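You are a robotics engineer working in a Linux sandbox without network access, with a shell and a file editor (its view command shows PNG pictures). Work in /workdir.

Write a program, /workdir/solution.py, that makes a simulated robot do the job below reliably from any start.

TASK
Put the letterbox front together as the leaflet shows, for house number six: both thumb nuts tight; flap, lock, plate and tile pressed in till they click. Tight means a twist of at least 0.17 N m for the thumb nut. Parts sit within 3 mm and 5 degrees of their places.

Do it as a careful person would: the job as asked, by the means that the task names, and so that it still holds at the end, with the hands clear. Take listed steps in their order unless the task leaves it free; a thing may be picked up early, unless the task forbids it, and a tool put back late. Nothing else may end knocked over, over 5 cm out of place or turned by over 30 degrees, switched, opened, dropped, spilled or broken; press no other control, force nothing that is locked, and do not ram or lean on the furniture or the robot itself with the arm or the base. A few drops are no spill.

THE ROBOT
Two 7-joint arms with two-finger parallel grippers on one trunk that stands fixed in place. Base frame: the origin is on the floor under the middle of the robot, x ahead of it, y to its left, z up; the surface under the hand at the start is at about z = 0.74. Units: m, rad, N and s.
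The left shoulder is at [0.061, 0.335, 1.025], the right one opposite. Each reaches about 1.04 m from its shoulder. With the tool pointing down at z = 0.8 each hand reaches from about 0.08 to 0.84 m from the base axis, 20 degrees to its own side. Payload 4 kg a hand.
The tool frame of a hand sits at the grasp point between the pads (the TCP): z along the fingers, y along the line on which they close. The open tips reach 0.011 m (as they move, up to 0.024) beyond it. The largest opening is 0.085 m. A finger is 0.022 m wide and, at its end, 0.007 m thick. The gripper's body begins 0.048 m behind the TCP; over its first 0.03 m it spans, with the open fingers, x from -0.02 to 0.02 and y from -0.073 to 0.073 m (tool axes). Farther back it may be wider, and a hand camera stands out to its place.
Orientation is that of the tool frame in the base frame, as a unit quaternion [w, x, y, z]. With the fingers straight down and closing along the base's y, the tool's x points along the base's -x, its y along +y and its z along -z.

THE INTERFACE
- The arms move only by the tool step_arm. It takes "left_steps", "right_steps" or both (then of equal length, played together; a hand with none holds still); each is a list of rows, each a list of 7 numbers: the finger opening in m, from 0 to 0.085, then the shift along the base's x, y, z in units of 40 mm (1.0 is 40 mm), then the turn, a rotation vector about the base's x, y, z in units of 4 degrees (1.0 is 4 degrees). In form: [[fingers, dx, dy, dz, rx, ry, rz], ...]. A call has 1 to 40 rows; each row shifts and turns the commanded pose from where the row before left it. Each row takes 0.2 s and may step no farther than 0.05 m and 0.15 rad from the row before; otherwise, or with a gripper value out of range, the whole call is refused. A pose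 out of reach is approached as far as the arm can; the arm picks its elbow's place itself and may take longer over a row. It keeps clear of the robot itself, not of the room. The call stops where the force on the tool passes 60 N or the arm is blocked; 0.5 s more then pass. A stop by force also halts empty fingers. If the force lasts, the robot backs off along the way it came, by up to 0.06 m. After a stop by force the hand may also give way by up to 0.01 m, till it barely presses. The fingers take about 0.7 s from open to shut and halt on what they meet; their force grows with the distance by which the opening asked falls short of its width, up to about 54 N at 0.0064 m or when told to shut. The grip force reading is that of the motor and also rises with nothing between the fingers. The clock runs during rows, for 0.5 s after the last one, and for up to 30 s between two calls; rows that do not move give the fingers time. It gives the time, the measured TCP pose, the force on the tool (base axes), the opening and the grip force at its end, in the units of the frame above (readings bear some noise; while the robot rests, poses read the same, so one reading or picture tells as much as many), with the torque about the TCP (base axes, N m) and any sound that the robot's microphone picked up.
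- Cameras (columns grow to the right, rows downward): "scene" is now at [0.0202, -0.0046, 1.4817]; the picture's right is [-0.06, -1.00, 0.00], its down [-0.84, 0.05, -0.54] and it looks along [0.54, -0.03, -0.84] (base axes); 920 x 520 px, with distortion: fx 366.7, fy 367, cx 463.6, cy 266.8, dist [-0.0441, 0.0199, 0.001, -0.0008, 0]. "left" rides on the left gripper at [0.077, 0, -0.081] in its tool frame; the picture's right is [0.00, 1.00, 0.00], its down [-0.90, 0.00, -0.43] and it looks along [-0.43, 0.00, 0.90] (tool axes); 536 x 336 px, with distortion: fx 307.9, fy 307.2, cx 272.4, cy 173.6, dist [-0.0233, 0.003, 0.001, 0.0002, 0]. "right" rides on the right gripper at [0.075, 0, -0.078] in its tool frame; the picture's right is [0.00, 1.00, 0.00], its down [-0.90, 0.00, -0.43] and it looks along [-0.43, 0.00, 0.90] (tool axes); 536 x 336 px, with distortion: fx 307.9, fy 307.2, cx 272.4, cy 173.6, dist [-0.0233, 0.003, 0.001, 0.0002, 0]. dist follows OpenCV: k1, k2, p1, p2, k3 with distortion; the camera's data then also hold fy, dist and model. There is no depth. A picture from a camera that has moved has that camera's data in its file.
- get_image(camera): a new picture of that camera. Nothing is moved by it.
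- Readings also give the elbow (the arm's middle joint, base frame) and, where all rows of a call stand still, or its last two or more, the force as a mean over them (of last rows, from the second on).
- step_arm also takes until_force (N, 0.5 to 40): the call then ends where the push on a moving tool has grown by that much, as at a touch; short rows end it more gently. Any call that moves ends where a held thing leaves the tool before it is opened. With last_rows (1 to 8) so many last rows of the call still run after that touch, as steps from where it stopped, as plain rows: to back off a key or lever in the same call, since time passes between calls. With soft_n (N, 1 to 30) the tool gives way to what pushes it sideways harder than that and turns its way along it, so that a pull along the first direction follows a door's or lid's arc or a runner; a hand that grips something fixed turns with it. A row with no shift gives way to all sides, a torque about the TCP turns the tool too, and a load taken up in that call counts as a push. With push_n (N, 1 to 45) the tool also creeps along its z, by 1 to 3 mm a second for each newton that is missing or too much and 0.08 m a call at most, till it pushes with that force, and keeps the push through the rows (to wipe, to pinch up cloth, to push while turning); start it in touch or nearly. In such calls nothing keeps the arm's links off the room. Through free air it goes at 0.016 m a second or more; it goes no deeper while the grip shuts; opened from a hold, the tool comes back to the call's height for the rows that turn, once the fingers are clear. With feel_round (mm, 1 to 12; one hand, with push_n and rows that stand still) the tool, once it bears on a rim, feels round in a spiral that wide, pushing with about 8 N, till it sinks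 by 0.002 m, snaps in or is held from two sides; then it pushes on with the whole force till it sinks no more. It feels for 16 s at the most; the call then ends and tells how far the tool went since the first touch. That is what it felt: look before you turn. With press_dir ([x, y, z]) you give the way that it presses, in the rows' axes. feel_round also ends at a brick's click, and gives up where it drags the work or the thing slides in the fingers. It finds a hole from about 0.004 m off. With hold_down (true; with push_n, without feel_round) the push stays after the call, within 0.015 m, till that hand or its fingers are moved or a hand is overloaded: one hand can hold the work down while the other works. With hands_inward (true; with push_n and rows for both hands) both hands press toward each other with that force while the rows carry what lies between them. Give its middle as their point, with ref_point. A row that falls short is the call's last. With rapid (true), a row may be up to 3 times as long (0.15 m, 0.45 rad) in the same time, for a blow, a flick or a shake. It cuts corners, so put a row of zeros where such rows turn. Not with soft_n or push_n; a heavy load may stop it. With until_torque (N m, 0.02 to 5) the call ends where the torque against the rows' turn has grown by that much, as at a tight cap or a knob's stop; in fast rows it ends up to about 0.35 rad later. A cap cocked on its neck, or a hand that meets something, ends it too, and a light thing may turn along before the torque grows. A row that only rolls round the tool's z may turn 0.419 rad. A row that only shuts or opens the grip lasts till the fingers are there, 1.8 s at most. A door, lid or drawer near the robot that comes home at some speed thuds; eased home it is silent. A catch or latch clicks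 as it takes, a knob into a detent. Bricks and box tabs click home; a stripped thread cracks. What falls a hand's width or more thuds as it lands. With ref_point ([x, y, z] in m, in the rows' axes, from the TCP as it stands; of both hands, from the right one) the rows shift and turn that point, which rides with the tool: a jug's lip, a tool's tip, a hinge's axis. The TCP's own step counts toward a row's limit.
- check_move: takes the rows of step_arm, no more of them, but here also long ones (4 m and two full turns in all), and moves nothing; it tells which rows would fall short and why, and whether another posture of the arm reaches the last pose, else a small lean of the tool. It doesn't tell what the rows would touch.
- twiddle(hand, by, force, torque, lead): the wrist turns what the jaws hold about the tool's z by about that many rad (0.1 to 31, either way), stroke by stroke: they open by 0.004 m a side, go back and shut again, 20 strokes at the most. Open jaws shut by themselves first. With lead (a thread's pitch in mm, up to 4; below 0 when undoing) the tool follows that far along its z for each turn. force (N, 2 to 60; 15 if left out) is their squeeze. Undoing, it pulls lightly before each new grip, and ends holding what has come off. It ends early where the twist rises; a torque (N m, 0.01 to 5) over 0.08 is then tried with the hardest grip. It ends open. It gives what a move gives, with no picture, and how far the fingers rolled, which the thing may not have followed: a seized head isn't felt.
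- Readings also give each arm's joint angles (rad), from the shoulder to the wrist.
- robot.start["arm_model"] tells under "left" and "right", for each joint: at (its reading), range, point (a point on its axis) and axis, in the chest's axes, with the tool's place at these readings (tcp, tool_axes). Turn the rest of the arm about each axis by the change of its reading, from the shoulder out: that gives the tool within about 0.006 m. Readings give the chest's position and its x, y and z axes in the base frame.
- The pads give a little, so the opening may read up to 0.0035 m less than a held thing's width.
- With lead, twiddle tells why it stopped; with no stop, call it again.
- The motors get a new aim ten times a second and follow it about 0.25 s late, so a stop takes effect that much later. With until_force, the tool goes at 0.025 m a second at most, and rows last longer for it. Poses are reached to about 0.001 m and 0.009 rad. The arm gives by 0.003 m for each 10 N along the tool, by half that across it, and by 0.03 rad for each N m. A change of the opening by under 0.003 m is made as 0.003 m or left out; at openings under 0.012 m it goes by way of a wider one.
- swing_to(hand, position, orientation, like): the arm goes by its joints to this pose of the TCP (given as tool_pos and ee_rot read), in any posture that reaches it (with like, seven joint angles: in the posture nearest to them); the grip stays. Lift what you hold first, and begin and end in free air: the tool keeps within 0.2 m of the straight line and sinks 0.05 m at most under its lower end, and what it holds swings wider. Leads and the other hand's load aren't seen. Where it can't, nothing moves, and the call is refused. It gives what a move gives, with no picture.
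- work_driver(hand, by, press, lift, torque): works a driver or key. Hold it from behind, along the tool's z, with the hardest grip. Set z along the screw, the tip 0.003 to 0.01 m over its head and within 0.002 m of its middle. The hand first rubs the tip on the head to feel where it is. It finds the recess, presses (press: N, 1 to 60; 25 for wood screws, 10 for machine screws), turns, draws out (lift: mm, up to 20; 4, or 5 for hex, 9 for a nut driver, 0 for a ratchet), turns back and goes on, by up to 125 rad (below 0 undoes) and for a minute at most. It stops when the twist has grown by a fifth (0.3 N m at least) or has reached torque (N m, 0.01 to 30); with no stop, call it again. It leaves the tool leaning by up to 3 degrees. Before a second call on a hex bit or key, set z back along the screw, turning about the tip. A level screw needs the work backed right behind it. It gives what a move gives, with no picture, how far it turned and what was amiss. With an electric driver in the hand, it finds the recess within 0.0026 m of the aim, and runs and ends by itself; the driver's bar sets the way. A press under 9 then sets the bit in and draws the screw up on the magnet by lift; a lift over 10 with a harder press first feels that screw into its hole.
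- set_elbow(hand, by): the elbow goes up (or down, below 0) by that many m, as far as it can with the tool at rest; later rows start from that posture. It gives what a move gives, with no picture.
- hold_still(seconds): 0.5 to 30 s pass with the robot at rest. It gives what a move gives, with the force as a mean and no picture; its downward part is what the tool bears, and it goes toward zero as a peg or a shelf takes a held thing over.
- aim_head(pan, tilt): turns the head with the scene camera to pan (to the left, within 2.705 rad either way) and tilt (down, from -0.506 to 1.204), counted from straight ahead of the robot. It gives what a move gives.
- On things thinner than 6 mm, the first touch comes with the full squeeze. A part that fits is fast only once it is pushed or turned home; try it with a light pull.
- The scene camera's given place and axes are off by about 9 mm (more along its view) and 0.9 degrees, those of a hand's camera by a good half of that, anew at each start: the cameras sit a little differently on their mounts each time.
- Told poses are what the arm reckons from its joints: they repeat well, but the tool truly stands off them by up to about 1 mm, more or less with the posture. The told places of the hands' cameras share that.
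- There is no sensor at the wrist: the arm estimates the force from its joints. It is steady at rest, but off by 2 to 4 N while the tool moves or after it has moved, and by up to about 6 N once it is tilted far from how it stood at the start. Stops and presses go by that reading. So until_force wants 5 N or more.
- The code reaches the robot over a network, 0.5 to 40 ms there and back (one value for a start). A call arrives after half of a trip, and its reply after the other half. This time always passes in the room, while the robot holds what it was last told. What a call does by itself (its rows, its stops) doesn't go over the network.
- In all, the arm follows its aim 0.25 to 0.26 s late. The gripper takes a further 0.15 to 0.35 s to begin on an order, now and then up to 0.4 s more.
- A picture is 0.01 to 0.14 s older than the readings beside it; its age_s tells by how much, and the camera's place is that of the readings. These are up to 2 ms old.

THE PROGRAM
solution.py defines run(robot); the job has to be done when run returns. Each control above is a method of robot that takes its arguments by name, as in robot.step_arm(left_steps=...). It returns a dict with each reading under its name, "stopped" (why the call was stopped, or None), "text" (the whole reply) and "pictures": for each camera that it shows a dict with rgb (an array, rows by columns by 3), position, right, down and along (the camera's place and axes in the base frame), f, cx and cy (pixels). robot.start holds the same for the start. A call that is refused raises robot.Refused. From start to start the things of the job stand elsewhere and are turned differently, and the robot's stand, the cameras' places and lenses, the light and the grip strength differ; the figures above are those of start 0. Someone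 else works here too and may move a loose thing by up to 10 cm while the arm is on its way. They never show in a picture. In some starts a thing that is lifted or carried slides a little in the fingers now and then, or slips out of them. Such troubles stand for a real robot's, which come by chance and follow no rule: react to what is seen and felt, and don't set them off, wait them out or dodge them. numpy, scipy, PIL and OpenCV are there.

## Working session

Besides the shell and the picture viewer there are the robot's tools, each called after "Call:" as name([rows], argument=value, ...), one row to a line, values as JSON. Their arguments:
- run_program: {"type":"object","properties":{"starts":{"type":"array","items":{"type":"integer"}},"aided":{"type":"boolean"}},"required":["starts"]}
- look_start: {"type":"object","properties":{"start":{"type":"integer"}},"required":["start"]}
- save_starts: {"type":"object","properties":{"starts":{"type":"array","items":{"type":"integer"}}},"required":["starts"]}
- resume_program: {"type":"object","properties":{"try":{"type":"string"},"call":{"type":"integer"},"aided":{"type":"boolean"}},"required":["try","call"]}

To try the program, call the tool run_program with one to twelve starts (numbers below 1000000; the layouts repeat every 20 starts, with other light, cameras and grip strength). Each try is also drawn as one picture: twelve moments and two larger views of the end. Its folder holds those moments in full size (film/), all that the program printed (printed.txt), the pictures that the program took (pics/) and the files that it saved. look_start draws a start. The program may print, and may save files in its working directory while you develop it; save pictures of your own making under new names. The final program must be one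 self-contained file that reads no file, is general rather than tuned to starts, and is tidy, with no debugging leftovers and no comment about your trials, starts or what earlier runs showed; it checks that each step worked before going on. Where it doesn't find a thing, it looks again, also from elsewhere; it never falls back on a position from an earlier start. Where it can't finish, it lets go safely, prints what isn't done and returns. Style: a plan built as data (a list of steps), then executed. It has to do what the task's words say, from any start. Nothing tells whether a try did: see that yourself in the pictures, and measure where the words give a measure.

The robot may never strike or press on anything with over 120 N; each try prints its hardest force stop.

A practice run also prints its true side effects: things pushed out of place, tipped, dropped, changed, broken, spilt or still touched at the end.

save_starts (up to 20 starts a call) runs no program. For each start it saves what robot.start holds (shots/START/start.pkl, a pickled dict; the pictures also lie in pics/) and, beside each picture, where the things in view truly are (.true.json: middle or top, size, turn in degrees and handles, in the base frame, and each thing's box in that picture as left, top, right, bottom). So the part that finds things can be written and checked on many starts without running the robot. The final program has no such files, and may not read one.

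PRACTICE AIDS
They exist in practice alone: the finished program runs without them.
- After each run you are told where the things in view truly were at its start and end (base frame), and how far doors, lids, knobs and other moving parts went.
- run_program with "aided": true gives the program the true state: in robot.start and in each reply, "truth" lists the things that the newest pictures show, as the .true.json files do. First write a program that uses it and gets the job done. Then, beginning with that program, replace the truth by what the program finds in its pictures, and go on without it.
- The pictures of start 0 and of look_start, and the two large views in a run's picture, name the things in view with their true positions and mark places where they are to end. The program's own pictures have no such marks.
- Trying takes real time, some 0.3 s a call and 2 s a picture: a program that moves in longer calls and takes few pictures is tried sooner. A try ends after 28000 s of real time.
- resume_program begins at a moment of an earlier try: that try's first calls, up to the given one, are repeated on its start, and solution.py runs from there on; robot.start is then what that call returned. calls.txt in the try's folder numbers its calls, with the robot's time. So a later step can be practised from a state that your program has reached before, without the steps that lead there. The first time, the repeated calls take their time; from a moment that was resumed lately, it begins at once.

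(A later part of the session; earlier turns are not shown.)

Call:
run_program(starts=[80,81,82,83,84,85,86,87,88,89], aided=true)

```text
start 80: the program ran to its end; ended at 1112 s after 445 calls; force stops 0; side effects: none; picture: runs/028_start80/film.png
truly, at the start (base frame, m): letterbox frame middle [0.534, -0.02, 0.757], turned -93.0 degrees; letterbox hatch middle [0.602, 0.293, 0.753], turned -75.0 degrees; face panel middle [0.402, 0.253, 0.756], turned -117.0 degrees; slot flap middle [0.345, -0.045, 0.75], turned -82.0 degrees; thumb nut middle [0.429, -0.189, 0.75], turned -31.0 degrees; thumb nut middle [0.421, -0.267, 0.75], turned -100.0 degrees; lock barrel middle [0.316, -0.252, 0.751], turned -99.0 degrees; mail plate middle [0.722, -0.261, 0.747], turned -40.0 degrees; number tile middle [0.504, -0.238, 0.747], turned -43.0 degrees; panel rest middle [0.402, 0.253, 0.746], turned -117.0 degrees; letterbox leaflet middle [0.804, 0.112, 0.873], turned -93.0 degrees; boxwood sprig middle [0.521, 0.5, 0.815], turned -90.0 degrees; boxwood sprig middle [0.601, 0.5, 0.815], turned -90.0 degrees
truly, at the end (base frame, m): letterbox frame middle [0.531, -0.019, 0.757], turned -93.0 degrees; letterbox hatch middle [0.509, -0.017, 0.779], turned -93.0 degrees; face panel middle [0.497, -0.016, 0.78], turned -92.0 degrees; slot flap middle [0.589, -0.021, 0.777], turned -93.0 degrees; thumb nut middle [0.494, -0.103, 0.794], turned -49.0 degrees; thumb nut middle [0.501, 0.069, 0.794], turned -101.0 degrees; lock barrel middle [0.489, -0.019, 0.781], turned -93.0 degrees; mail plate middle [0.507, 0.025, 0.788], turned -92.0 degrees; number tile middle [0.495, -0.062, 0.788], turned -92.0 degrees; boxwood sprig middle [0.521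, 0.5, 0.815], turned -90.0 degrees; boxwood sprig middle [0.521, 0.58, 0.815], turned -90.0 degrees; pot lid middle [0.395, 0.54, 0.762], turned -90.0 degrees; boxwood sprig middle [0.601, 0.5, 0.815], turned -90.0 degrees; brass pot middle [0.395, 0.69, 0.771], turned -90.0 degrees; boxwood sprig middle [0.601, 0.58, 0.815], turned -90.0 degrees; sprig block middle [0.56, 0.54, 0.76], turned -90.0 degrees
[82] FAILED hatch the left hand did not get there: the held thing left the tool (hook) 
[333] FAILED plate the right hand did not get there: the held thing left the tool (hook) 
[380] FAILED tile the tile is not where it was 
[409] FAILED tile the right hand did not get there: the held thing left the tool (hook)

start 81: the program ran to its end; ended at 1364 s after 552 calls; force stops 0; side effects: none; picture: runs/028_start81/film.png
truly, at the start (base frame, m): letterbox frame middle [0.496, -0.036, 0.757], turned 69.0 degrees; letterbox hatch middle [0.639, 0.276, 0.753], turned -76.0 degrees; face panel middle [0.441, 0.237, 0.756], turned -80.0 degrees; slot flap middle [0.704, -0.193, 0.75], turned 95.0 degrees; thumb nut middle [0.409, -0.225, 0.75], turned -65.0 degrees; thumb nut middle [0.514, -0.267, 0.75], turned -126.0 degrees; lock barrel middle [0.637, -0.223, 0.751], turned 151.0 degrees; mail plate middle [0.572, -0.341, 0.747], turned -176.0 degrees; number tile middle [0.594, -0.284, 0.747], turned -39.0 degrees; panel rest middle [0.441, 0.237, 0.746], turned -80.0 degrees; boxwood sprig middle [0.571, 0.45, 0.815], turned -90.0 degrees; boxwood sprig middle [0.651, 0.45, 0.815], turned -90.0 degrees
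truly, at the end (base frame, m): letterbox frame middle [0.538, -0.055, 0.757], turned 67.0 degrees; letterbox hatch middle [0.558, -0.064, 0.779], turned 67.0 degrees; face panel middle [0.569, -0.069, 0.78], turned 66.0 degrees; slot flap middle [0.485, -0.032, 0.777], turned 67.0 degrees; thumb nut middle [0.603, 0.01, 0.794], turned -80.0 degrees; thumb nut middle [0.535, -0.148, 0.794], turned -140.0 degrees; lock barrel middle [0.577, -0.069, 0.781], turned 67.0 degrees; mail plate middle [0.545, -0.103, 0.788], turned 66.0 degrees; number tile middle [0.587, -0.027, 0.788], turned 66.0 degrees; pot lid middle [0.445, 0.49, 0.762], turned -90.0 degrees; boxwood sprig middle [0.571, 0.45, 0.815], turned -90.0 degrees; boxwood sprig middle [0.571, 0.53, 0.815], turned -90.0 degrees; brass pot middle [0.445, 0.64, 0.771], turned -90.0 degrees; boxwood sprig middle [0.651, 0.45, 0.815], turned -90.0 degrees; boxwood sprig middle [0.651, 0.53, 0.815], turned -90.0 degrees; panel rest middle [0.441, 0.237, 0.746], turned -80.0 degrees
[86] FAILED hatch the left hand did not get there: the held thing left the tool (hook) 
[163] FAILED panel the left hand did not get there: the held thing left the tool (hook) 
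[282] FAILED right nut the right hand did not get there: the held thing left the tool (hook) 
[420] FAILED plate the right hand did not get there: the held thing left the tool (hook) 
[477] FAILED tile the right hand did not get there: the held thing left the tool (hook)

start 82: the program ran to its end; ended at 1076 s after 432 calls; force stops 0; side effects: none; picture: runs/028_start82/film.png
truly, at the start (base frame, m): letterbox frame middle [0.441, -0.026, 0.757], turned -91.0 degrees; letterbox hatch middle [0.551, 0.27, 0.753], turned -94.0 degrees; face panel middle [0.404, 0.232, 0.756], turned -91.0 degrees; slot flap middle [0.27, -0.03, 0.75], turned -95.0 degrees; thumb nut middle [0.287, -0.189, 0.75], turned 85.0 degrees; thumb nut middle [0.287, -0.303, 0.75], turned -60.0 degrees; lock barrel middle [0.414, -0.239, 0.751], turned -44.0 degrees; mail plate middle [0.606, -0.304, 0.747], turned 25.0 degrees; number tile middle [0.573, -0.207, 0.747], turned -154.0 degrees; letterbox leaflet middle [0.784, 0.032, 0.873], turned -95.0 degrees; panel rest middle [0.404, 0.232, 0.746], turned -91.0 degrees; boxwood sprig middle [0.551, 0.45, 0.815], turned -90.0 degrees; boxwood sprig middle [0.471, 0.45, 0.815], turned -90.0 degrees
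truly, at the end (base frame, m): letterbox frame middle [0.441, -0.025, 0.757], turned -91.0 degrees; letterbox hatch middle [0.419, -0.025, 0.779], turned -91.0 degrees; face panel middle [0.407, -0.025, 0.78], turned -91.0 degrees; slot flap middle [0.499, -0.025, 0.777], turned -91.0 degrees; thumb nut middle [0.408, 0.061, 0.794], turned 97.0 degrees; thumb nut middle [0.406, -0.111, 0.794], turned -45.0 degrees; lock barrel middle [0.399, -0.027, 0.782], turned 89.0 degrees; mail plate middle [0.416, 0.016, 0.788], turned -91.0 degrees; number tile middle [0.407, -0.071, 0.788], turned -90.0 degrees; boxwood sprig middle [0.471, 0.45, 0.815], turned -90.0 degrees; boxwood sprig middle [0.471, 0.53, 0.815], turned -90.0 degrees; pot lid middle [0.345, 0.49, 0.762], turned -90.0 degrees; boxwood sprig middle [0.551, 0.45, 0.815], turned -90.0 degrees; boxwood sprig middle [0.551, 0.53, 0.815], turned -90.0 degrees; brass pot middle [0.345, 0.64, 0.771], turned -90.0 degrees; sprig block middle [0.51, 0.49, 0.76], turned -90.0 degrees
[112] FAILED panel the left hand did not get there: the held thing left the tool (hook) 
[234] FAILED right nut the left hand did not get there: the held thing left the tool (hook) 
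[395] FAILED tile the right hand did not get there: the held thing left the tool (hook)

start 83: the program ran to its end; ended at 1229 s after 538 calls; force stops 0; side effects: none; picture: runs/028_start83/film.png
truly, at the start (base frame, m): letterbox frame middle [0.54, 0.029, 0.757], turned 180.0 degrees; letterbox hatch middle [0.577, 0.343, 0.753], turned 62.0 degrees; face panel middle [0.372, 0.244, 0.756], turned -90.0 degrees; slot flap middle [0.344, -0.048, 0.75], turned -83.0 degrees; thumb nut middle [0.434, -0.175, 0.75], turned 110.0 degrees; thumb nut middle [0.457, -0.246, 0.75], turned -56.0 degrees; lock barrel middle [0.601, -0.17, 0.751], turned -160.0 degrees; mail plate middle [0.544, -0.179, 0.747], turned -126.0 degrees; number tile middle [0.339, -0.231, 0.747], turned 102.0 degrees; panel rest middle [0.372, 0.244, 0.746], turned -90.0 degrees; letterbox leaflet middle [0.816, 0.04, 0.873], turned -89.0 degrees
truly, at the end (base frame, m): letterbox frame middle [0.54, 0.03, 0.757], turned 180.0 degrees; letterbox hatch middle [0.54, 0.052, 0.779], turned 180.0 degrees; face panel middle [0.54, 0.064, 0.78], turned 179.0 degrees; slot flap middle [0.54, -0.028, 0.777], turned 0.0 degrees; thumb nut middle [0.455, 0.064, 0.794], turned 123.0 degrees; thumb nut middle [0.627, 0.064, 0.794], turned -43.0 degrees; lock barrel middle [0.538, 0.072, 0.781], turned -2.0 degrees; mail plate middle [0.581, 0.055, 0.788], turned 180.0 degrees; number tile middle [0.494, 0.064, 0.788], turned 179.0 degrees; boxwood sprig middle [0.521, 0.5, 0.815], turned -90.0 degrees; boxwood sprig middle [0.521, 0.58, 0.815], turned -90.0 degrees; pot lid middle [0.395, 0.54, 0.762], turned -90.0 degrees; boxwood sprig middle [0.601, 0.5,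 0.815], turned -90.0 degrees; brass pot middle [0.395, 0.69, 0.771], turned -90.0 degrees; boxwood sprig middle [0.601, 0.58, 0.815], turned -90.0 degrees; panel rest middle [0.372, 0.244, 0.746], turned -90.0 degrees
[39] FAILED flap the left hand did not get there: the held thing left the tool (hook) 
[108] FAILED hatch the left hand did not get there: the held thing left the tool (hook) 
[170] FAILED panel the left hand did not get there: the held thing left the tool (hook) 
[246] FAILED left nut the right hand did not get there: the held thing left the tool (hook) 
[364] FAILED lock the right hand did not get there: the held thing left the tool (hook)

start 84: the program ran to its end; ended at 2121 s after 936 calls; force stops 0; side effects: none; picture: runs/028_start84/film.png
truly, at the start (base frame, m): letterbox frame middle [0.477, 0.067, 0.757], turned -90.0 degrees; letterbox hatch middle [0.671, 0.408, 0.753], turned 14.0 degrees; face panel middle [0.395, 0.349, 0.756], turned -93.0 degrees; slot flap middle [0.326, 0.007, 0.75], turned -89.0 degrees; thumb nut middle [0.408, -0.111, 0.75], turned -101.0 degrees; thumb nut middle [0.536, -0.165, 0.75], turned -6.0 degrees; lock barrel middle [0.359, -0.242, 0.751], turned -135.0 degrees; mail plate middle [0.635, -0.026, 0.747], turned -147.0 degrees; number tile middle [0.538, -0.103, 0.747], turned -15.0 degrees; panel rest middle [0.395, 0.349, 0.746], turned -93.0 degrees; boxwood sprig middle [0.521, 0.55, 0.815], turned -90.0 degrees; boxwood sprig middle [0.601, 0.55, 0.815], turned -90.0 degrees; letterbox leaflet middle [0.814, 0.096, 0.873], turned -93.0 degrees
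truly, at the end (base frame, m): letterbox frame middle [0.476, 0.066, 0.757], turned -90.0 degrees; letterbox hatch middle [0.454, 0.066, 0.779], turned -90.0 degrees; face panel middle [0.443, 0.066, 0.78], turned -90.0 degrees; slot flap middle [0.534, 0.067, 0.777], turned -90.0 degrees; thumb nut middle [0.442, -0.02, 0.794], turned -89.0 degrees; thumb nut middle [0.442, 0.152, 0.794], turned 4.0 degrees; lock barrel middle [0.434, 0.063, 0.781], turned -90.0 degrees; mail plate middle [0.885, 0.368, 0.752], turned -141.0 degrees; number tile middle [0.538, -0.103, 0.747], turned -15.0 degrees; boxwood sprig middle [0.521, 0.55, 0.815], turned -90.0 degrees; pot lid middle [0.395, 0.59, 0.762], turned -90.0 degrees; boxwood sprig middle [0.521, 0.63, 0.815], turned -90.0 degrees; panel rest middle [0.395, 0.349, 0.746], turned -93.0 degrees; boxwood sprig middle [0.601, 0.55, 0.815], turned -90.0 degrees; boxwood sprig middle [0.601, 0.63, 0.815], turned -90.0 degrees; brass pot middle [0.395, 0.74, 0.771], turned -90.0 degrees
[33] FAILED flap the flap is not where it was 
[92] FAILED hatch the left hand did not get there: the held thing left the tool (hook) 
[275] FAILED lock the left hand did not get there: the held thing left the tool (hook) 
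[342] FAILED plate the right hand did not get there: the held thing left the tool (hook) 
[366] FAILED plate the fingers met something over the plate 
[389] FAILED plate the fingers met something over the plate 
[423] FAILED plate the fingers met something over the plate 
[530] FAILED plate no plate is to be seen 
[594] FAILED plate no plate is to be seen 
[677] FAILED plate no hand can take the plate to its place 
[761] FAILED plate no hand can take the plate to its place 
[819] FAILED plate no plate is to be seen 
[854] FAILED plate no plate is to be seen 
[909] FAILED plate no plate is to be seen 
[933] FAILED plate no plate is to be seen 
Not done: plate, tile (no plate is to be seen).

start 85: the program ran to its end; ended at 1709 s after 781 calls; force stops 2, the hardest at 60 N; side effects: none; picture: runs/028_start85/film.png
truly, at the start (base frame, m): letterbox frame middle [0.441, 0.085, 0.757], turned -89.0 degrees; letterbox hatch middle [0.505, 0.366, 0.753], turned -93.0 degrees; face panel middle [0.336, 0.366, 0.756], turned -70.0 degrees; slot flap middle [0.27, 0.061, 0.75], turned -93.0 degrees; thumb nut middle [0.455, -0.103, 0.75], turned -31.0 degrees; thumb nut middle [0.416, -0.203, 0.75], turned -102.0 degrees; lock barrel middle [0.503, -0.163, 0.751], turned 20.0 degrees; mail plate middle [0.552, -0.153, 0.747], turned 73.0 degrees; number tile middle [0.615, -0.183, 0.747], turned -168.0 degrees; letterbox leaflet middle [0.699, 0.151, 0.873], turned -95.0 degrees; panel rest middle [0.336, 0.366, 0.746], turned -70.0 degrees; boxwood sprig middle [0.471, 0.55, 0.815], turned -90.0 degrees; boxwood sprig middle [0.551, 0.55, 0.815], turned -90.0 degrees
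truly, at the end (base frame, m): letterbox frame middle [0.457, 0.076, 0.757], turned -101.0 degrees; letterbox hatch middle [0.436, 0.081, 0.779], turned -101.0 degrees; face panel middle [0.424, 0.083, 0.78], turned -101.0 degrees; slot flap middle [0.514, 0.065, 0.777], turned -101.0 degrees; thumb nut middle [0.408, -0.001, 0.794], turned -20.0 degrees; thumb nut middle [0.44, 0.168, 0.794], turned -112.0 degrees; lock barrel middle [0.415, 0.082, 0.781], turned 80.0 degrees; mail plate middle [0.439, 0.122, 0.788], turned -101.0 degrees; number tile middle [0.415, 0.038, 0.788], turned -101.0 degrees; boxwood sprig middle [0.471, 0.55, 0.815], turned -90.0 degrees; boxwood sprig middle [0.471, 0.63, 0.815], turned -90.0 degrees; pot lid middle [0.345, 0.59, 0.762], turned -90.0 degrees; boxwood sprig middle [0.551, 0.55, 0.815], turned -90.0 degrees; panel rest middle [0.394, 0.405, 0.746], turned -31.0 degrees; boxwood sprig middle [0.551, 0.63, 0.815], turned -90.0 degrees; sprig block middle [0.51, 0.59, 0.76], turned -90.0 degrees
[40] FAILED flap the left hand did not get there: the held thing left the tool (hook) 
[82] FAILED flap the left hand did not get there: stopped in row 6 (left hand): the held thing 
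[156] FAILED hatch the frame is not where it was 
[188] FAILED hatch the left hand did not get clear: stopped in row 3 (left hand): the held thing
[246] FAILED panel the left hand did not get there: stopped in row 9 (left hand): the held thing
[272] FAILED panel the right hand did not get clear: the held thing left the tool (hook) 
[329] FAILED left nut the right hand did not get there: the held thing left the tool (hook) 
[380] FAILED left nut the fingers did not close on the nut 
[531] FAILED lock the left hand did not get there: the held thing left the tool (hook) 
[674] FAILED tile the right hand did not get there: the held thing left the tool (hook)

start 86: the program ran to its end; ended at 2959 s after 1733 calls; force stops 0; side effects: none; picture: runs/028_start86/film.png
truly, at the start (base frame, m): letterbox frame middle [0.661, -0.03, 0.757], turned 145.0 degrees; letterbox hatch middle [0.905, 0.142, 0.753], turned -118.0 degrees; face panel middle [0.741, 0.263, 0.756], turned -122.0 degrees; slot flap middle [0.501, 0.092, 0.75], turned 41.0 degrees; thumb nut middle [0.435, -0.044, 0.75], turned -165.0 degrees; thumb nut middle [0.382, -0.129, 0.75], turned -154.0 degrees; lock barrel middle [0.52, -0.131, 0.751], turned -134.0 degrees; mail plate middle [0.54, -0.257, 0.747], turned -32.0 degrees; number tile middle [0.657, -0.297, 0.747], turned 37.0 degrees
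truly, at the end (base frame, m): letterbox frame middle [0.725, 0.006, 0.757], turned 146.0 degrees; letterbox hatch middle [0.737, 0.024, 0.779], turned 146.0 degrees; face panel middle [0.744, 0.034, 0.78], turned 146.0 degrees; slot flap middle [0.692, -0.042, 0.777], turned -34.0 degrees; thumb nut middle [0.435, -0.044, 0.75], turned -165.0 degrees; thumb nut middle [0.399, -0.12, 0.75], turned -165.0 degrees; lock barrel middle [0.52, -0.131, 0.751], turned -134.0 degrees; mail plate middle [0.54, -0.257, 0.747], turned -32.0 degrees; number tile middle [0.657, -0.297, 0.747], turned 37.0 degrees
[298] FAILED left nut no hand can take the nut to its place 
[431] FAILED left nut no hand can take the nut to its place 
[560] FAILED left nut no hand can take the nut to its place 
[693] FAILED left nut no hand can take the nut to its place 
[822] FAILED left nut no hand can take the nut to its place 
[954] FAILED left nut no hand can take the nut to its place 
[1086] FAILED left nut no hand can take the nut to its place 
[1214] FAILED left nut no hand can take the nut to its place 
[1341] FAILED left nut no hand can take the nut to its place 
[1474] FAILED left nut no hand can take the nut to its place 
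[1601] FAILED left nut no hand can take the nut to its place 
[1729] FAILED left nut no hand can take the nut to its place 
Not done: left nut, right nut, lock, plate, tile (no hand can take the nut to its place).

start 87: the program ran to its end; ended at 1737 s after 760 calls; force stops 0; side effects: none; picture: runs/028_start87/film.png
truly, at the start (base frame, m): letterbox frame middle [0.408, -0.046, 0.757], turned -91.0 degrees; letterbox hatch middle [0.525, 0.207, 0.753], turned 87.0 degrees; face panel middle [0.307, 0.212, 0.756], turned -103.0 degrees; slot flap middle [0.275, -0.065, 0.75], turned 94.0 degrees; thumb nut middle [0.218, -0.147, 0.75], turned -85.0 degrees; thumb nut middle [0.235, -0.22, 0.75], turned -81.0 degrees; lock barrel middle [0.465, -0.33, 0.751], turned 130.0 degrees; mail plate middle [0.601, -0.256, 0.747], turned 161.0 degrees; number tile middle [0.427, -0.262, 0.747], turned 5.0 degrees; letterbox leaflet middle [0.727, 0.06, 0.873], turned -92.0 degrees; panel rest middle [0.307, 0.212, 0.746], turned -103.0 degrees; boxwood sprig middle [0.421, 0.45, 0.815], turned -90.0 degrees; boxwood sprig middle [0.501, 0.45, 0.815], turned -90.0 degrees
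truly, at the end (base frame, m): letterbox frame middle [0.408, -0.046, 0.757], turned -91.0 degrees; letterbox hatch middle [0.525, 0.207, 0.753], turned 87.0 degrees; face panel middle [0.307, 0.212, 0.756], turned -103.0 degrees; slot flap middle [0.26, 0.001, 0.75], turned 82.0 degrees; thumb nut middle [0.216, -0.146, 0.75], turned -86.0 degrees; thumb nut middle [0.235, -0.22, 0.75], turned -81.0 degrees; lock barrel middle [0.465, -0.33, 0.751], turned 130.0 degrees; mail plate middle [0.601, -0.256, 0.747], turned 161.0 degrees; number tile middle [0.427, -0.262, 0.747], turned 5.0 degrees; boxwood sprig middle [0.421, 0.45, 0.815], turned -90.0 degrees; boxwood sprig middle [0.421, 0.53, 0.815], turned -90.0 degrees; boxwood sprig middle [0.501, 0.45, 0.815], turned -90.0 degrees; boxwood sprig middle [0.501, 0.53, 0.815], turned -90.0 degrees; pot lid middle [0.295, 0.49, 0.762], turned -90.0 degrees; brass pot middle [0.295, 0.64, 0.771], turned -90.0 degrees; sprig block middle [0.46, 0.49, 0.76], turned -90.0 degrees
[42] FAILED flap the left hand did not get there: the held thing left the tool (hook) 
[85] FAILED flap the fingers did not close on the flap 
[122] FAILED flap the fingers did not close on the flap 
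[159] FAILED flap the fingers met something over the flap 
[194] FAILED flap the fingers met something over the flap 
[246] FAILED flap the fingers met something over the flap 
[341] FAILED flap the fingers did not close on the flap 
[459] FAILED flap the fingers did not close on the flap 
[577] FAILED flap the fingers met something over the flap 
[700] FAILED flap the fingers met something over the flap 
[733] FAILED flap the flap is not where it was 
[756] FAILED flap the fingers met something over the flap 
Not done: flap, hatch, panel, left nut, right nut, lock, plate, tile (the fingers met something over the flap).

start 88: the program ran to its end; ended at 922 s after 358 calls; force stops 0; side effects: none; picture: runs/028_start88/film.png
truly, at the start (base frame, m): letterbox frame middle [0.493, -0.052, 0.757], turned -179.0 degrees; letterbox hatch middle [0.539, 0.249, 0.753], turned -91.0 degrees; face panel middle [0.341, 0.166, 0.756], turned -67.0 degrees; slot flap middle [0.285, -0.146, 0.75], turned -81.0 degrees; thumb nut middle [0.471, -0.338, 0.75], turned 4.0 degrees; thumb nut middle [0.262, -0.293, 0.75], turned -89.0 degrees; lock barrel middle [0.552, -0.245, 0.751], turned -159.0 degrees; mail plate middle [0.494, -0.228, 0.747], turned 88.0 degrees; number tile middle [0.372, -0.251, 0.747], turned -64.0 degrees; letterbox leaflet middle [0.778, -0.02, 0.873], turned -82.0 degrees; panel rest middle [0.341, 0.166, 0.746], turned -67.0 degrees; boxwood sprig middle [0.551, 0.4, 0.815], turned -90.0 degrees; boxwood sprig middle [0.471, 0.4, 0.815], turned -90.0 degrees; boxwood sprig middle [0.551, 0.48, 0.815], turned -90.0 degrees; boxwood sprig middle [0.471, 0.48, 0.815], turned -90.0 degrees; sprig block middle [0.51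, 0.44, 0.76], turned -90.0 degrees
truly, at the end (base frame, m): letterbox frame middle [0.494, -0.052, 0.757], turned -179.0 degrees; letterbox hatch middle [0.493, -0.03, 0.779], turned -179.0 degrees; face panel middle [0.494, -0.017, 0.78], turned -180.0 degrees; slot flap middle [0.494, -0.11, 0.777], turned 1.0 degrees; thumb nut middle [0.407, -0.019, 0.794], turned 17.0 degrees; thumb nut middle [0.579, -0.016, 0.794], turned -52.0 degrees; lock barrel middle [0.49, -0.01, 0.781], turned -180.0 degrees; mail plate middle [0.535, -0.025, 0.788], turned -180.0 degrees; number tile middle [0.448, -0.018, 0.788], turned -180.0 degrees; boxwood sprig middle [0.471, 0.48, 0.815], turned -90.0 degrees; boxwood sprig middle [0.471, 0.4, 0.815], turned -90.0 degrees; pot lid middle [0.345, 0.44, 0.762], turned -90.0 degrees; brass pot middle [0.345, 0.59, 0.771], turned -90.0 degrees; boxwood sprig middle [0.551, 0.48, 0.815], turned -90.0 degrees; boxwood sprig middle [0.551, 0.4, 0.815], turned -90.0 degrees; round planter middle [0.505, 0.59, 0.789], turned -90.0 degrees
[107] FAILED panel the left hand did not get there: the held thing left the tool (hook) 
[286] FAILED plate the right hand did not get there: the held thing left the tool (hook)

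start 89: the program ran to its end; ended at 1616 s after 779 calls; force stops 0; side effects: none; picture: runs/028_start89/film.png
truly, at the start (base frame, m): letterbox frame middle [0.407, 0.086, 0.757], turned 91.0 degrees; letterbox hatch middle [0.523, 0.396, 0.753], turned -88.0 degrees; face panel middle [0.405, 0.34, 0.756], turned -94.0 degrees; slot flap middle [0.236, -0.081, 0.75], turned -87.0 degrees; thumb nut middle [0.365, -0.083, 0.75], turned -72.0 degrees; thumb nut middle [0.308, -0.158, 0.75], turned -85.0 degrees; lock barrel middle [0.339, -0.248, 0.751], turned 56.0 degrees; mail plate middle [0.394, -0.153, 0.747], turned 102.0 degrees; number tile middle [0.521, -0.178, 0.747], turned 67.0 degrees; panel rest middle [0.405, 0.34, 0.746], turned -94.0 degrees; boxwood sprig middle [0.501, 0.55, 0.815], turned -90.0 degrees; boxwood sprig middle [0.421, 0.55, 0.815], turned -90.0 degrees; boxwood sprig middle [0.501, 0.63, 0.815], turned -90.0 degrees; sprig block middle [0.46, 0.59, 0.76], turned -90.0 degrees; boxwood sprig middle [0.421, 0.63, 0.815], turned -90.0 degrees; letterbox leaflet middle [0.732, -0.011, 0.873], turned -93.0 degrees
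truly, at the end (base frame, m): letterbox frame middle [0.392, 0.087, 0.757], turned 90.0 degrees; letterbox hatch middle [0.415, 0.088, 0.779], turned 90.0 degrees; face panel middle [0.427, 0.087, 0.78], turned 90.0 degrees; slot flap middle [0.334, 0.087, 0.777], turned -90.0 degrees; thumb nut middle [0.427, 0.002, 0.794], turned -87.0 degrees; thumb nut middle [0.427, 0.174, 0.794], turned 136.0 degrees; lock barrel middle [0.435, 0.091, 0.782], turned 91.0 degrees; mail plate middle [0.419, 0.046, 0.789], turned 90.0 degrees; number tile middle [0.427, 0.133, 0.788], turned 90.0 degrees; boxwood sprig middle [0.421, 0.55, 0.815], turned -90.0 degrees; boxwood sprig middle [0.421, 0.63, 0.815], turned -90.0 degrees; boxwood sprig middle [0.501, 0.55, 0.815], turned -90.0 degrees; pot lid middle [0.295, 0.59, 0.762], turned -90.0 degrees; boxwood sprig middle [0.501, 0.63, 0.815], turned -90.0 degrees; sprig block middle [0.46, 0.59, 0.76], turned -90.0 degrees; panel rest middle [0.405, 0.34, 0.746], turned -94.0 degrees
[110] FAILED panel the left hand did not get there: the held thing left the tool (hook) 
[187] FAILED right nut the right hand did not get there: the held thing left the tool (hook) 
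[252] FAILED right nut the right nut is not on its stud 
[339] FAILED right nut the nut is not where it was 
[396] FAILED right nut the right nut is not on its stud 
[595] FAILED lock the right hand did not get there: the held thing left the tool (hook) 
[744] FAILED tile the right hand did not get there: the held thing left the tool (hook)
```

```bash
cd /workdir; grep -n "^# \(STEP\|frame\|chose\|direct\|confirm\|drag\|sight\|FAILED\|fix\)\|check " runs/028_start86/log.txt | sed -n 1,75p | cut -c1-190
```

```text
5:# STEP flap
15:# chose right 1.30 [(-80, 508, 72)]
19:# chose right 1.84 [(-102, 680, 91)]
35:# fix [0.8 -1.2 5.0] [0.4 -0.3 -0.2] [727.1 3.4 740.0 0.0 0.0 145.8] 0.39
50:# fix [0.6 4.4 2.3] [-0.2 -0.1 0.0] [727.5 3.3 740.0 0.0 0.0 145.8] 0.26
51:# chose left 3.32 [(-95, 703, 79)]
54:# frame [727.6 3.1 739.9 0.0 0.0 145.8] 1.00
63:# chose left 1.50 [(-106, 535, 57)]
66:# sight flap [501.8 92.5 740.1 0.0 -0.0 41.3] 0.82 24
67:# direct 8.88 False 0
68:# chose left 8.88 [(70, 497, 40), (70, 492, 36), (-3, 705, 74), (-3, 698, 68)]
71:# sight flap [501.5 91.9 740.1 0.0 -0.0 41.3] 0.89 8
107:# chose left 4.07 [(-3, 706, 75)]
111:# confirm flap [1.6 0.8 -0.0 -0.0 -0.0 0.0] 0.49 3.41 1.13 None
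112:# STEP hatch
117:# chose left 6.48 [(76, 708, 57)]
120:# sight hatch [904.7 141.8 740.3 -0.0 -0.0 -117.5] 1.44 24
121:# direct 40.00 False 0
122:# chose left 44.66 [(21, 686, 44), (-27, 626, 34), (-77, 730, 87), (-77, 727, 81)]
125:# sight hatch [904.7 142.5 740.2 0.0 -0.0 -117.6] 0.99 8
136:# chose left 4.88 [(-16, 703, 66)]
140:# chose left 5.06 [(-11, 706, 62)]
144:# direct 17.54 False 0
145:# chose left 17.54 [(-9, 735, 78), (-9, 732, 72), (-6, 663, 55), (-6, 657, 50)]
148:# sight hatch [867.4 144.0 740.4 -0.0 0.0 154.7] 1.00 8
174:# chose left 3.53 [(-9, 699, 71)]
178:# confirm hatch [0.7 0.2 0.0 0.0 -0.0 0.1] 0.89 0.73 0.40 0.89
179:# STEP panel
184:# chose left 3.49 [(64, 703, 82)]
187:# sight panel [741.3 262.1 752.2 0.0 -0.0 -121.9] 1.36 24
188:# direct 11.70 False 0
189:# chose left 11.70 [(64, 670, 65), (64, 667, 62), (-11, 713, 76), (-11, 706, 70)]
192:# sight panel [741.3 262.6 752.4 0.0 -0.0 -122.0] 0.84 8
219:# chose right 5.44 [(-60, 709, 75)]
223:# confirm panel [0.2 -0.5 0.1 0.0 -0.0 0.0] 0.88 1.01 0.77 0.96
224:# STEP left nut
229:# chose right 1.68 [(-55, 427, 43)]
232:# sight nut [382.7 -128.7 740.0 0.0 0.0 -0.0] 0.69 24
233:# direct 85.66 False 0
234:# chose right 2.50 [(-33, 391, 30), (-33, 386, 25), (-62, 414, 35), (-62, 405, 27)]
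237:# sight nut [381.7 -128.2 740.0 0.0 -0.0 0.0] 0.65 8
246:# chose right 1.15 [(-58, 457, 51)]
250:# chose right 1.10 [(-58, 441, 43)]
254:# chose right 1.20 [(-60, 479, 47)]
258:# chose right 1.02 [(-56, 403, 40)]
262:# direct 85.70 False 0
263:# chose right 2.24 [(28, 410, 32), (28, 404, 27), (-2, 414, 35), (-2, 405, 27)]
266:# sight nut [399.4 -119.7 740.0 0.0 -0.0 -0.0] 0.83 8
275:# chose right 1.18 [(-2, 473, 52)]
279:# chose right 1.15 [(-2, 459, 45)]
283:# direct 85.71 False 0
284:# chose right 2.24 [(-32, 411, 32), (-32, 406, 27), (-62, 414, 35), (-62, 405, 27)]
287:# sight nut [399.7 -119.8 740.0 -0.0 -0.0 -0.0] 0.67 8
299:# chose right 1.15 [(-58, 457, 51)]
303:# chose right 1.10 [(-58, 440, 43)]
307:# chose right 1.20 [(-60, 479, 47)]
311:# chose right 1.02 [(-56, 403, 40)]
315:# direct 85.70 False 0
316:# chose right 2.24 [(58, 409, 32), (58, 404, 27), (28, 414, 35), (28, 405, 27)]
319:# sight nut [399.0 -119.8 740.0 0.0 -0.0 0.0] 0.81 8
329:# chose right 1.18 [(25, 470, 52)]
333:# chose right 1.14 [(26, 455, 44)]
337:# direct 85.71 False 0
338:# chose right 2.25 [(-32, 411, 32), (-32, 406, 28), (-62, 414, 35), (-62, 405, 27)]
341:# sight nut [400.1 -120.3 740.0 0.0 -0.0 -0.0] 0.79 8
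353:# chose right 1.16 [(-58, 457, 51)]
357:# chose right 1.10 [(-58, 441, 43)]
361:# chose right 1.20 [(-60, 480, 47)]
365:# chose right 1.02 [(-56, 404, 40)]
369:# direct 85.70 False 0
370:# chose right 2.25 [(-32, 410, 32), (-32, 405, 27), (-62, 414, 35), (-62, 405, 27)]
373:# sight nut [400.8 -120.3 740.0 0.0 -0.0 0.1] 0.88 8
383:# chose right 1.16 [(-58, 457, 51)]
387:# chose right 1.10 [(-58, 441, 43)]
391:# chose right 1.20 [(-60, 480, 47)]
```

View /workdir/runs/028_start86/film.png

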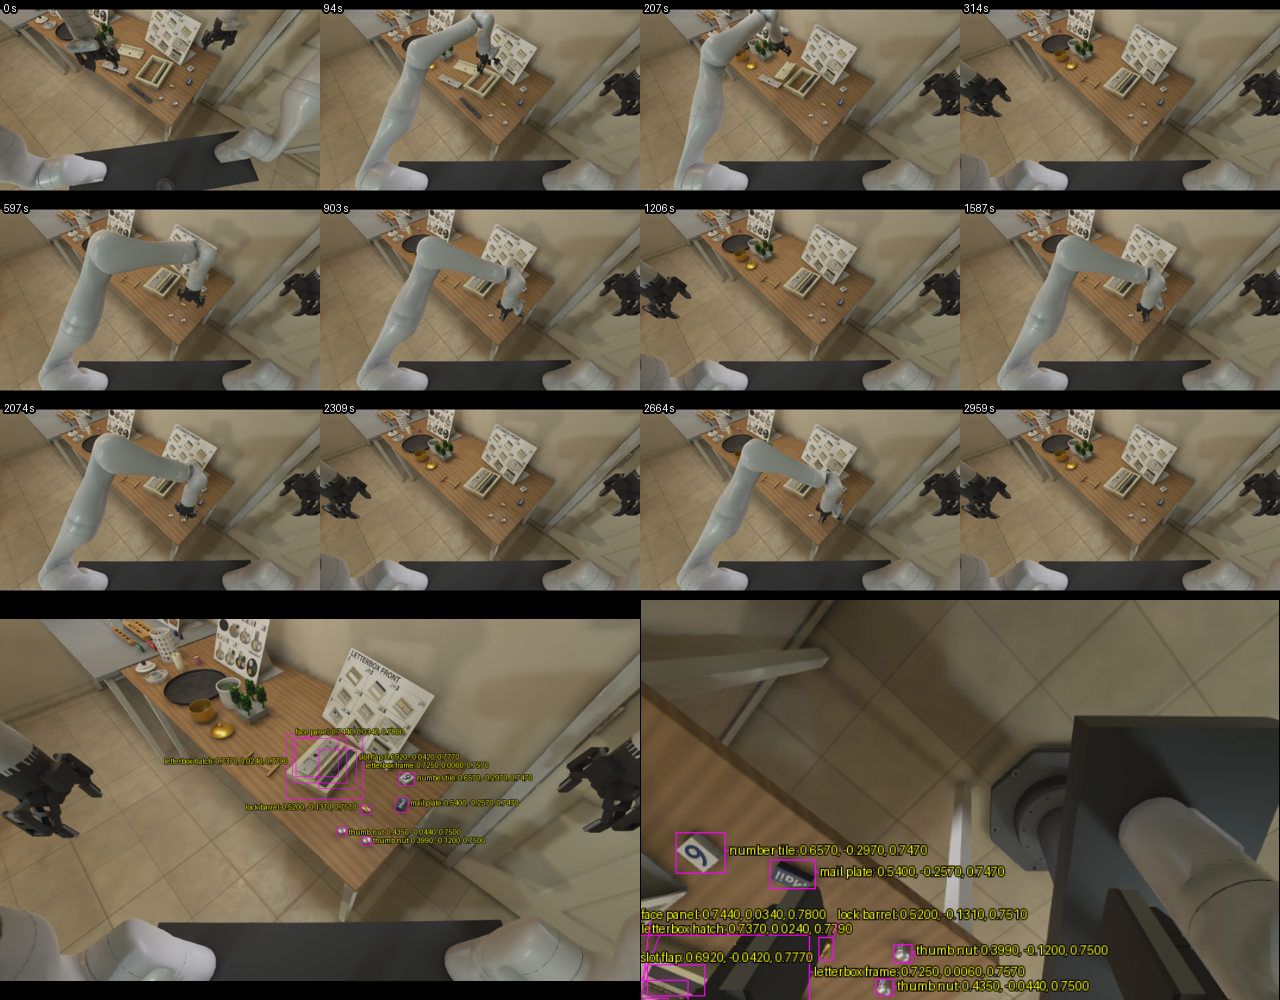

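```bash
cd /workdir && ls && ls src work | head -120 && wc -l src/*.py && ls runs | tail -15
```

```text
__pycache__
pics
runs
shots
solution.py
src
start0
work
src:
a_geom.py
b_shapes.py
c_vision.py
d_finder.py
e_arm.py
f_parts.py
g_bench.py
h_job.py

work:
a.png
b.png
base.py
bases.pkl
baseset.py
c.png
cal_frame.npy
cal_r.npy
cal_rframe.npy
d.png
data.py
dbg.py
dev.py
dims.py
e1.py
e10.py
e11.py
e12.py
e13.py
e14.py
e15.py
e16.py
e17.py
e18.py
e19.py
e2.py
e20.py
e21.py
e22.py
e3.py
e4.py
e5.py
e6.py
e7.py
e8.py
e9.py
ed.py
final.py
final_try.py
fix0_left.npy
fix0_right.npy
head.txt
held.pkl
hook_cfg.py
hook_drop.py
lg.sh
m0.png
m1.png
m2.png
m3.png
m4.png
meas.py
meas2.py
meas3.py
meas4.py
mk.sh
nl.py
nuts.pkl
nutset.py
pv.py
rec.pkl
sol_keep.py
src_018
src_019
src_020
src_021
src_022
src_023
src_024
src_026
t1.py
t10.py
t11.py
t12.py
t13.py
t14.py
t15.py
t16.py
t17.py
t18.py
t19.py
t2.py
t20.py
t21.py
t22.py
t23.py
t24.py
t25.py
t26.py
t27.py
t28.py
t29.py
t3.py
t30.py
t31.py
t32.py
t33.py
t34.py
t35.py
t36.py
t37.py
t38.py
t4.py
t40.py
t41.pkl
t41.py
t42.py
t43.pkl
t43.py
    80 src/a_geom.py
   116 src/b_shapes.py
   257 src/c_vision.py
   151 src/d_finder.py
   193 src/e_arm.py
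   253 src/f_parts.py
   390 src/g_bench.py
   560 src/h_job.py
  2000 total
026_start76
026_start77
026_start78
026_start79
027_start71
028_start80
028_start81
028_start82
028_start83
028_start84
028_start85
028_start86
028_start87
028_start88
028_start89
```

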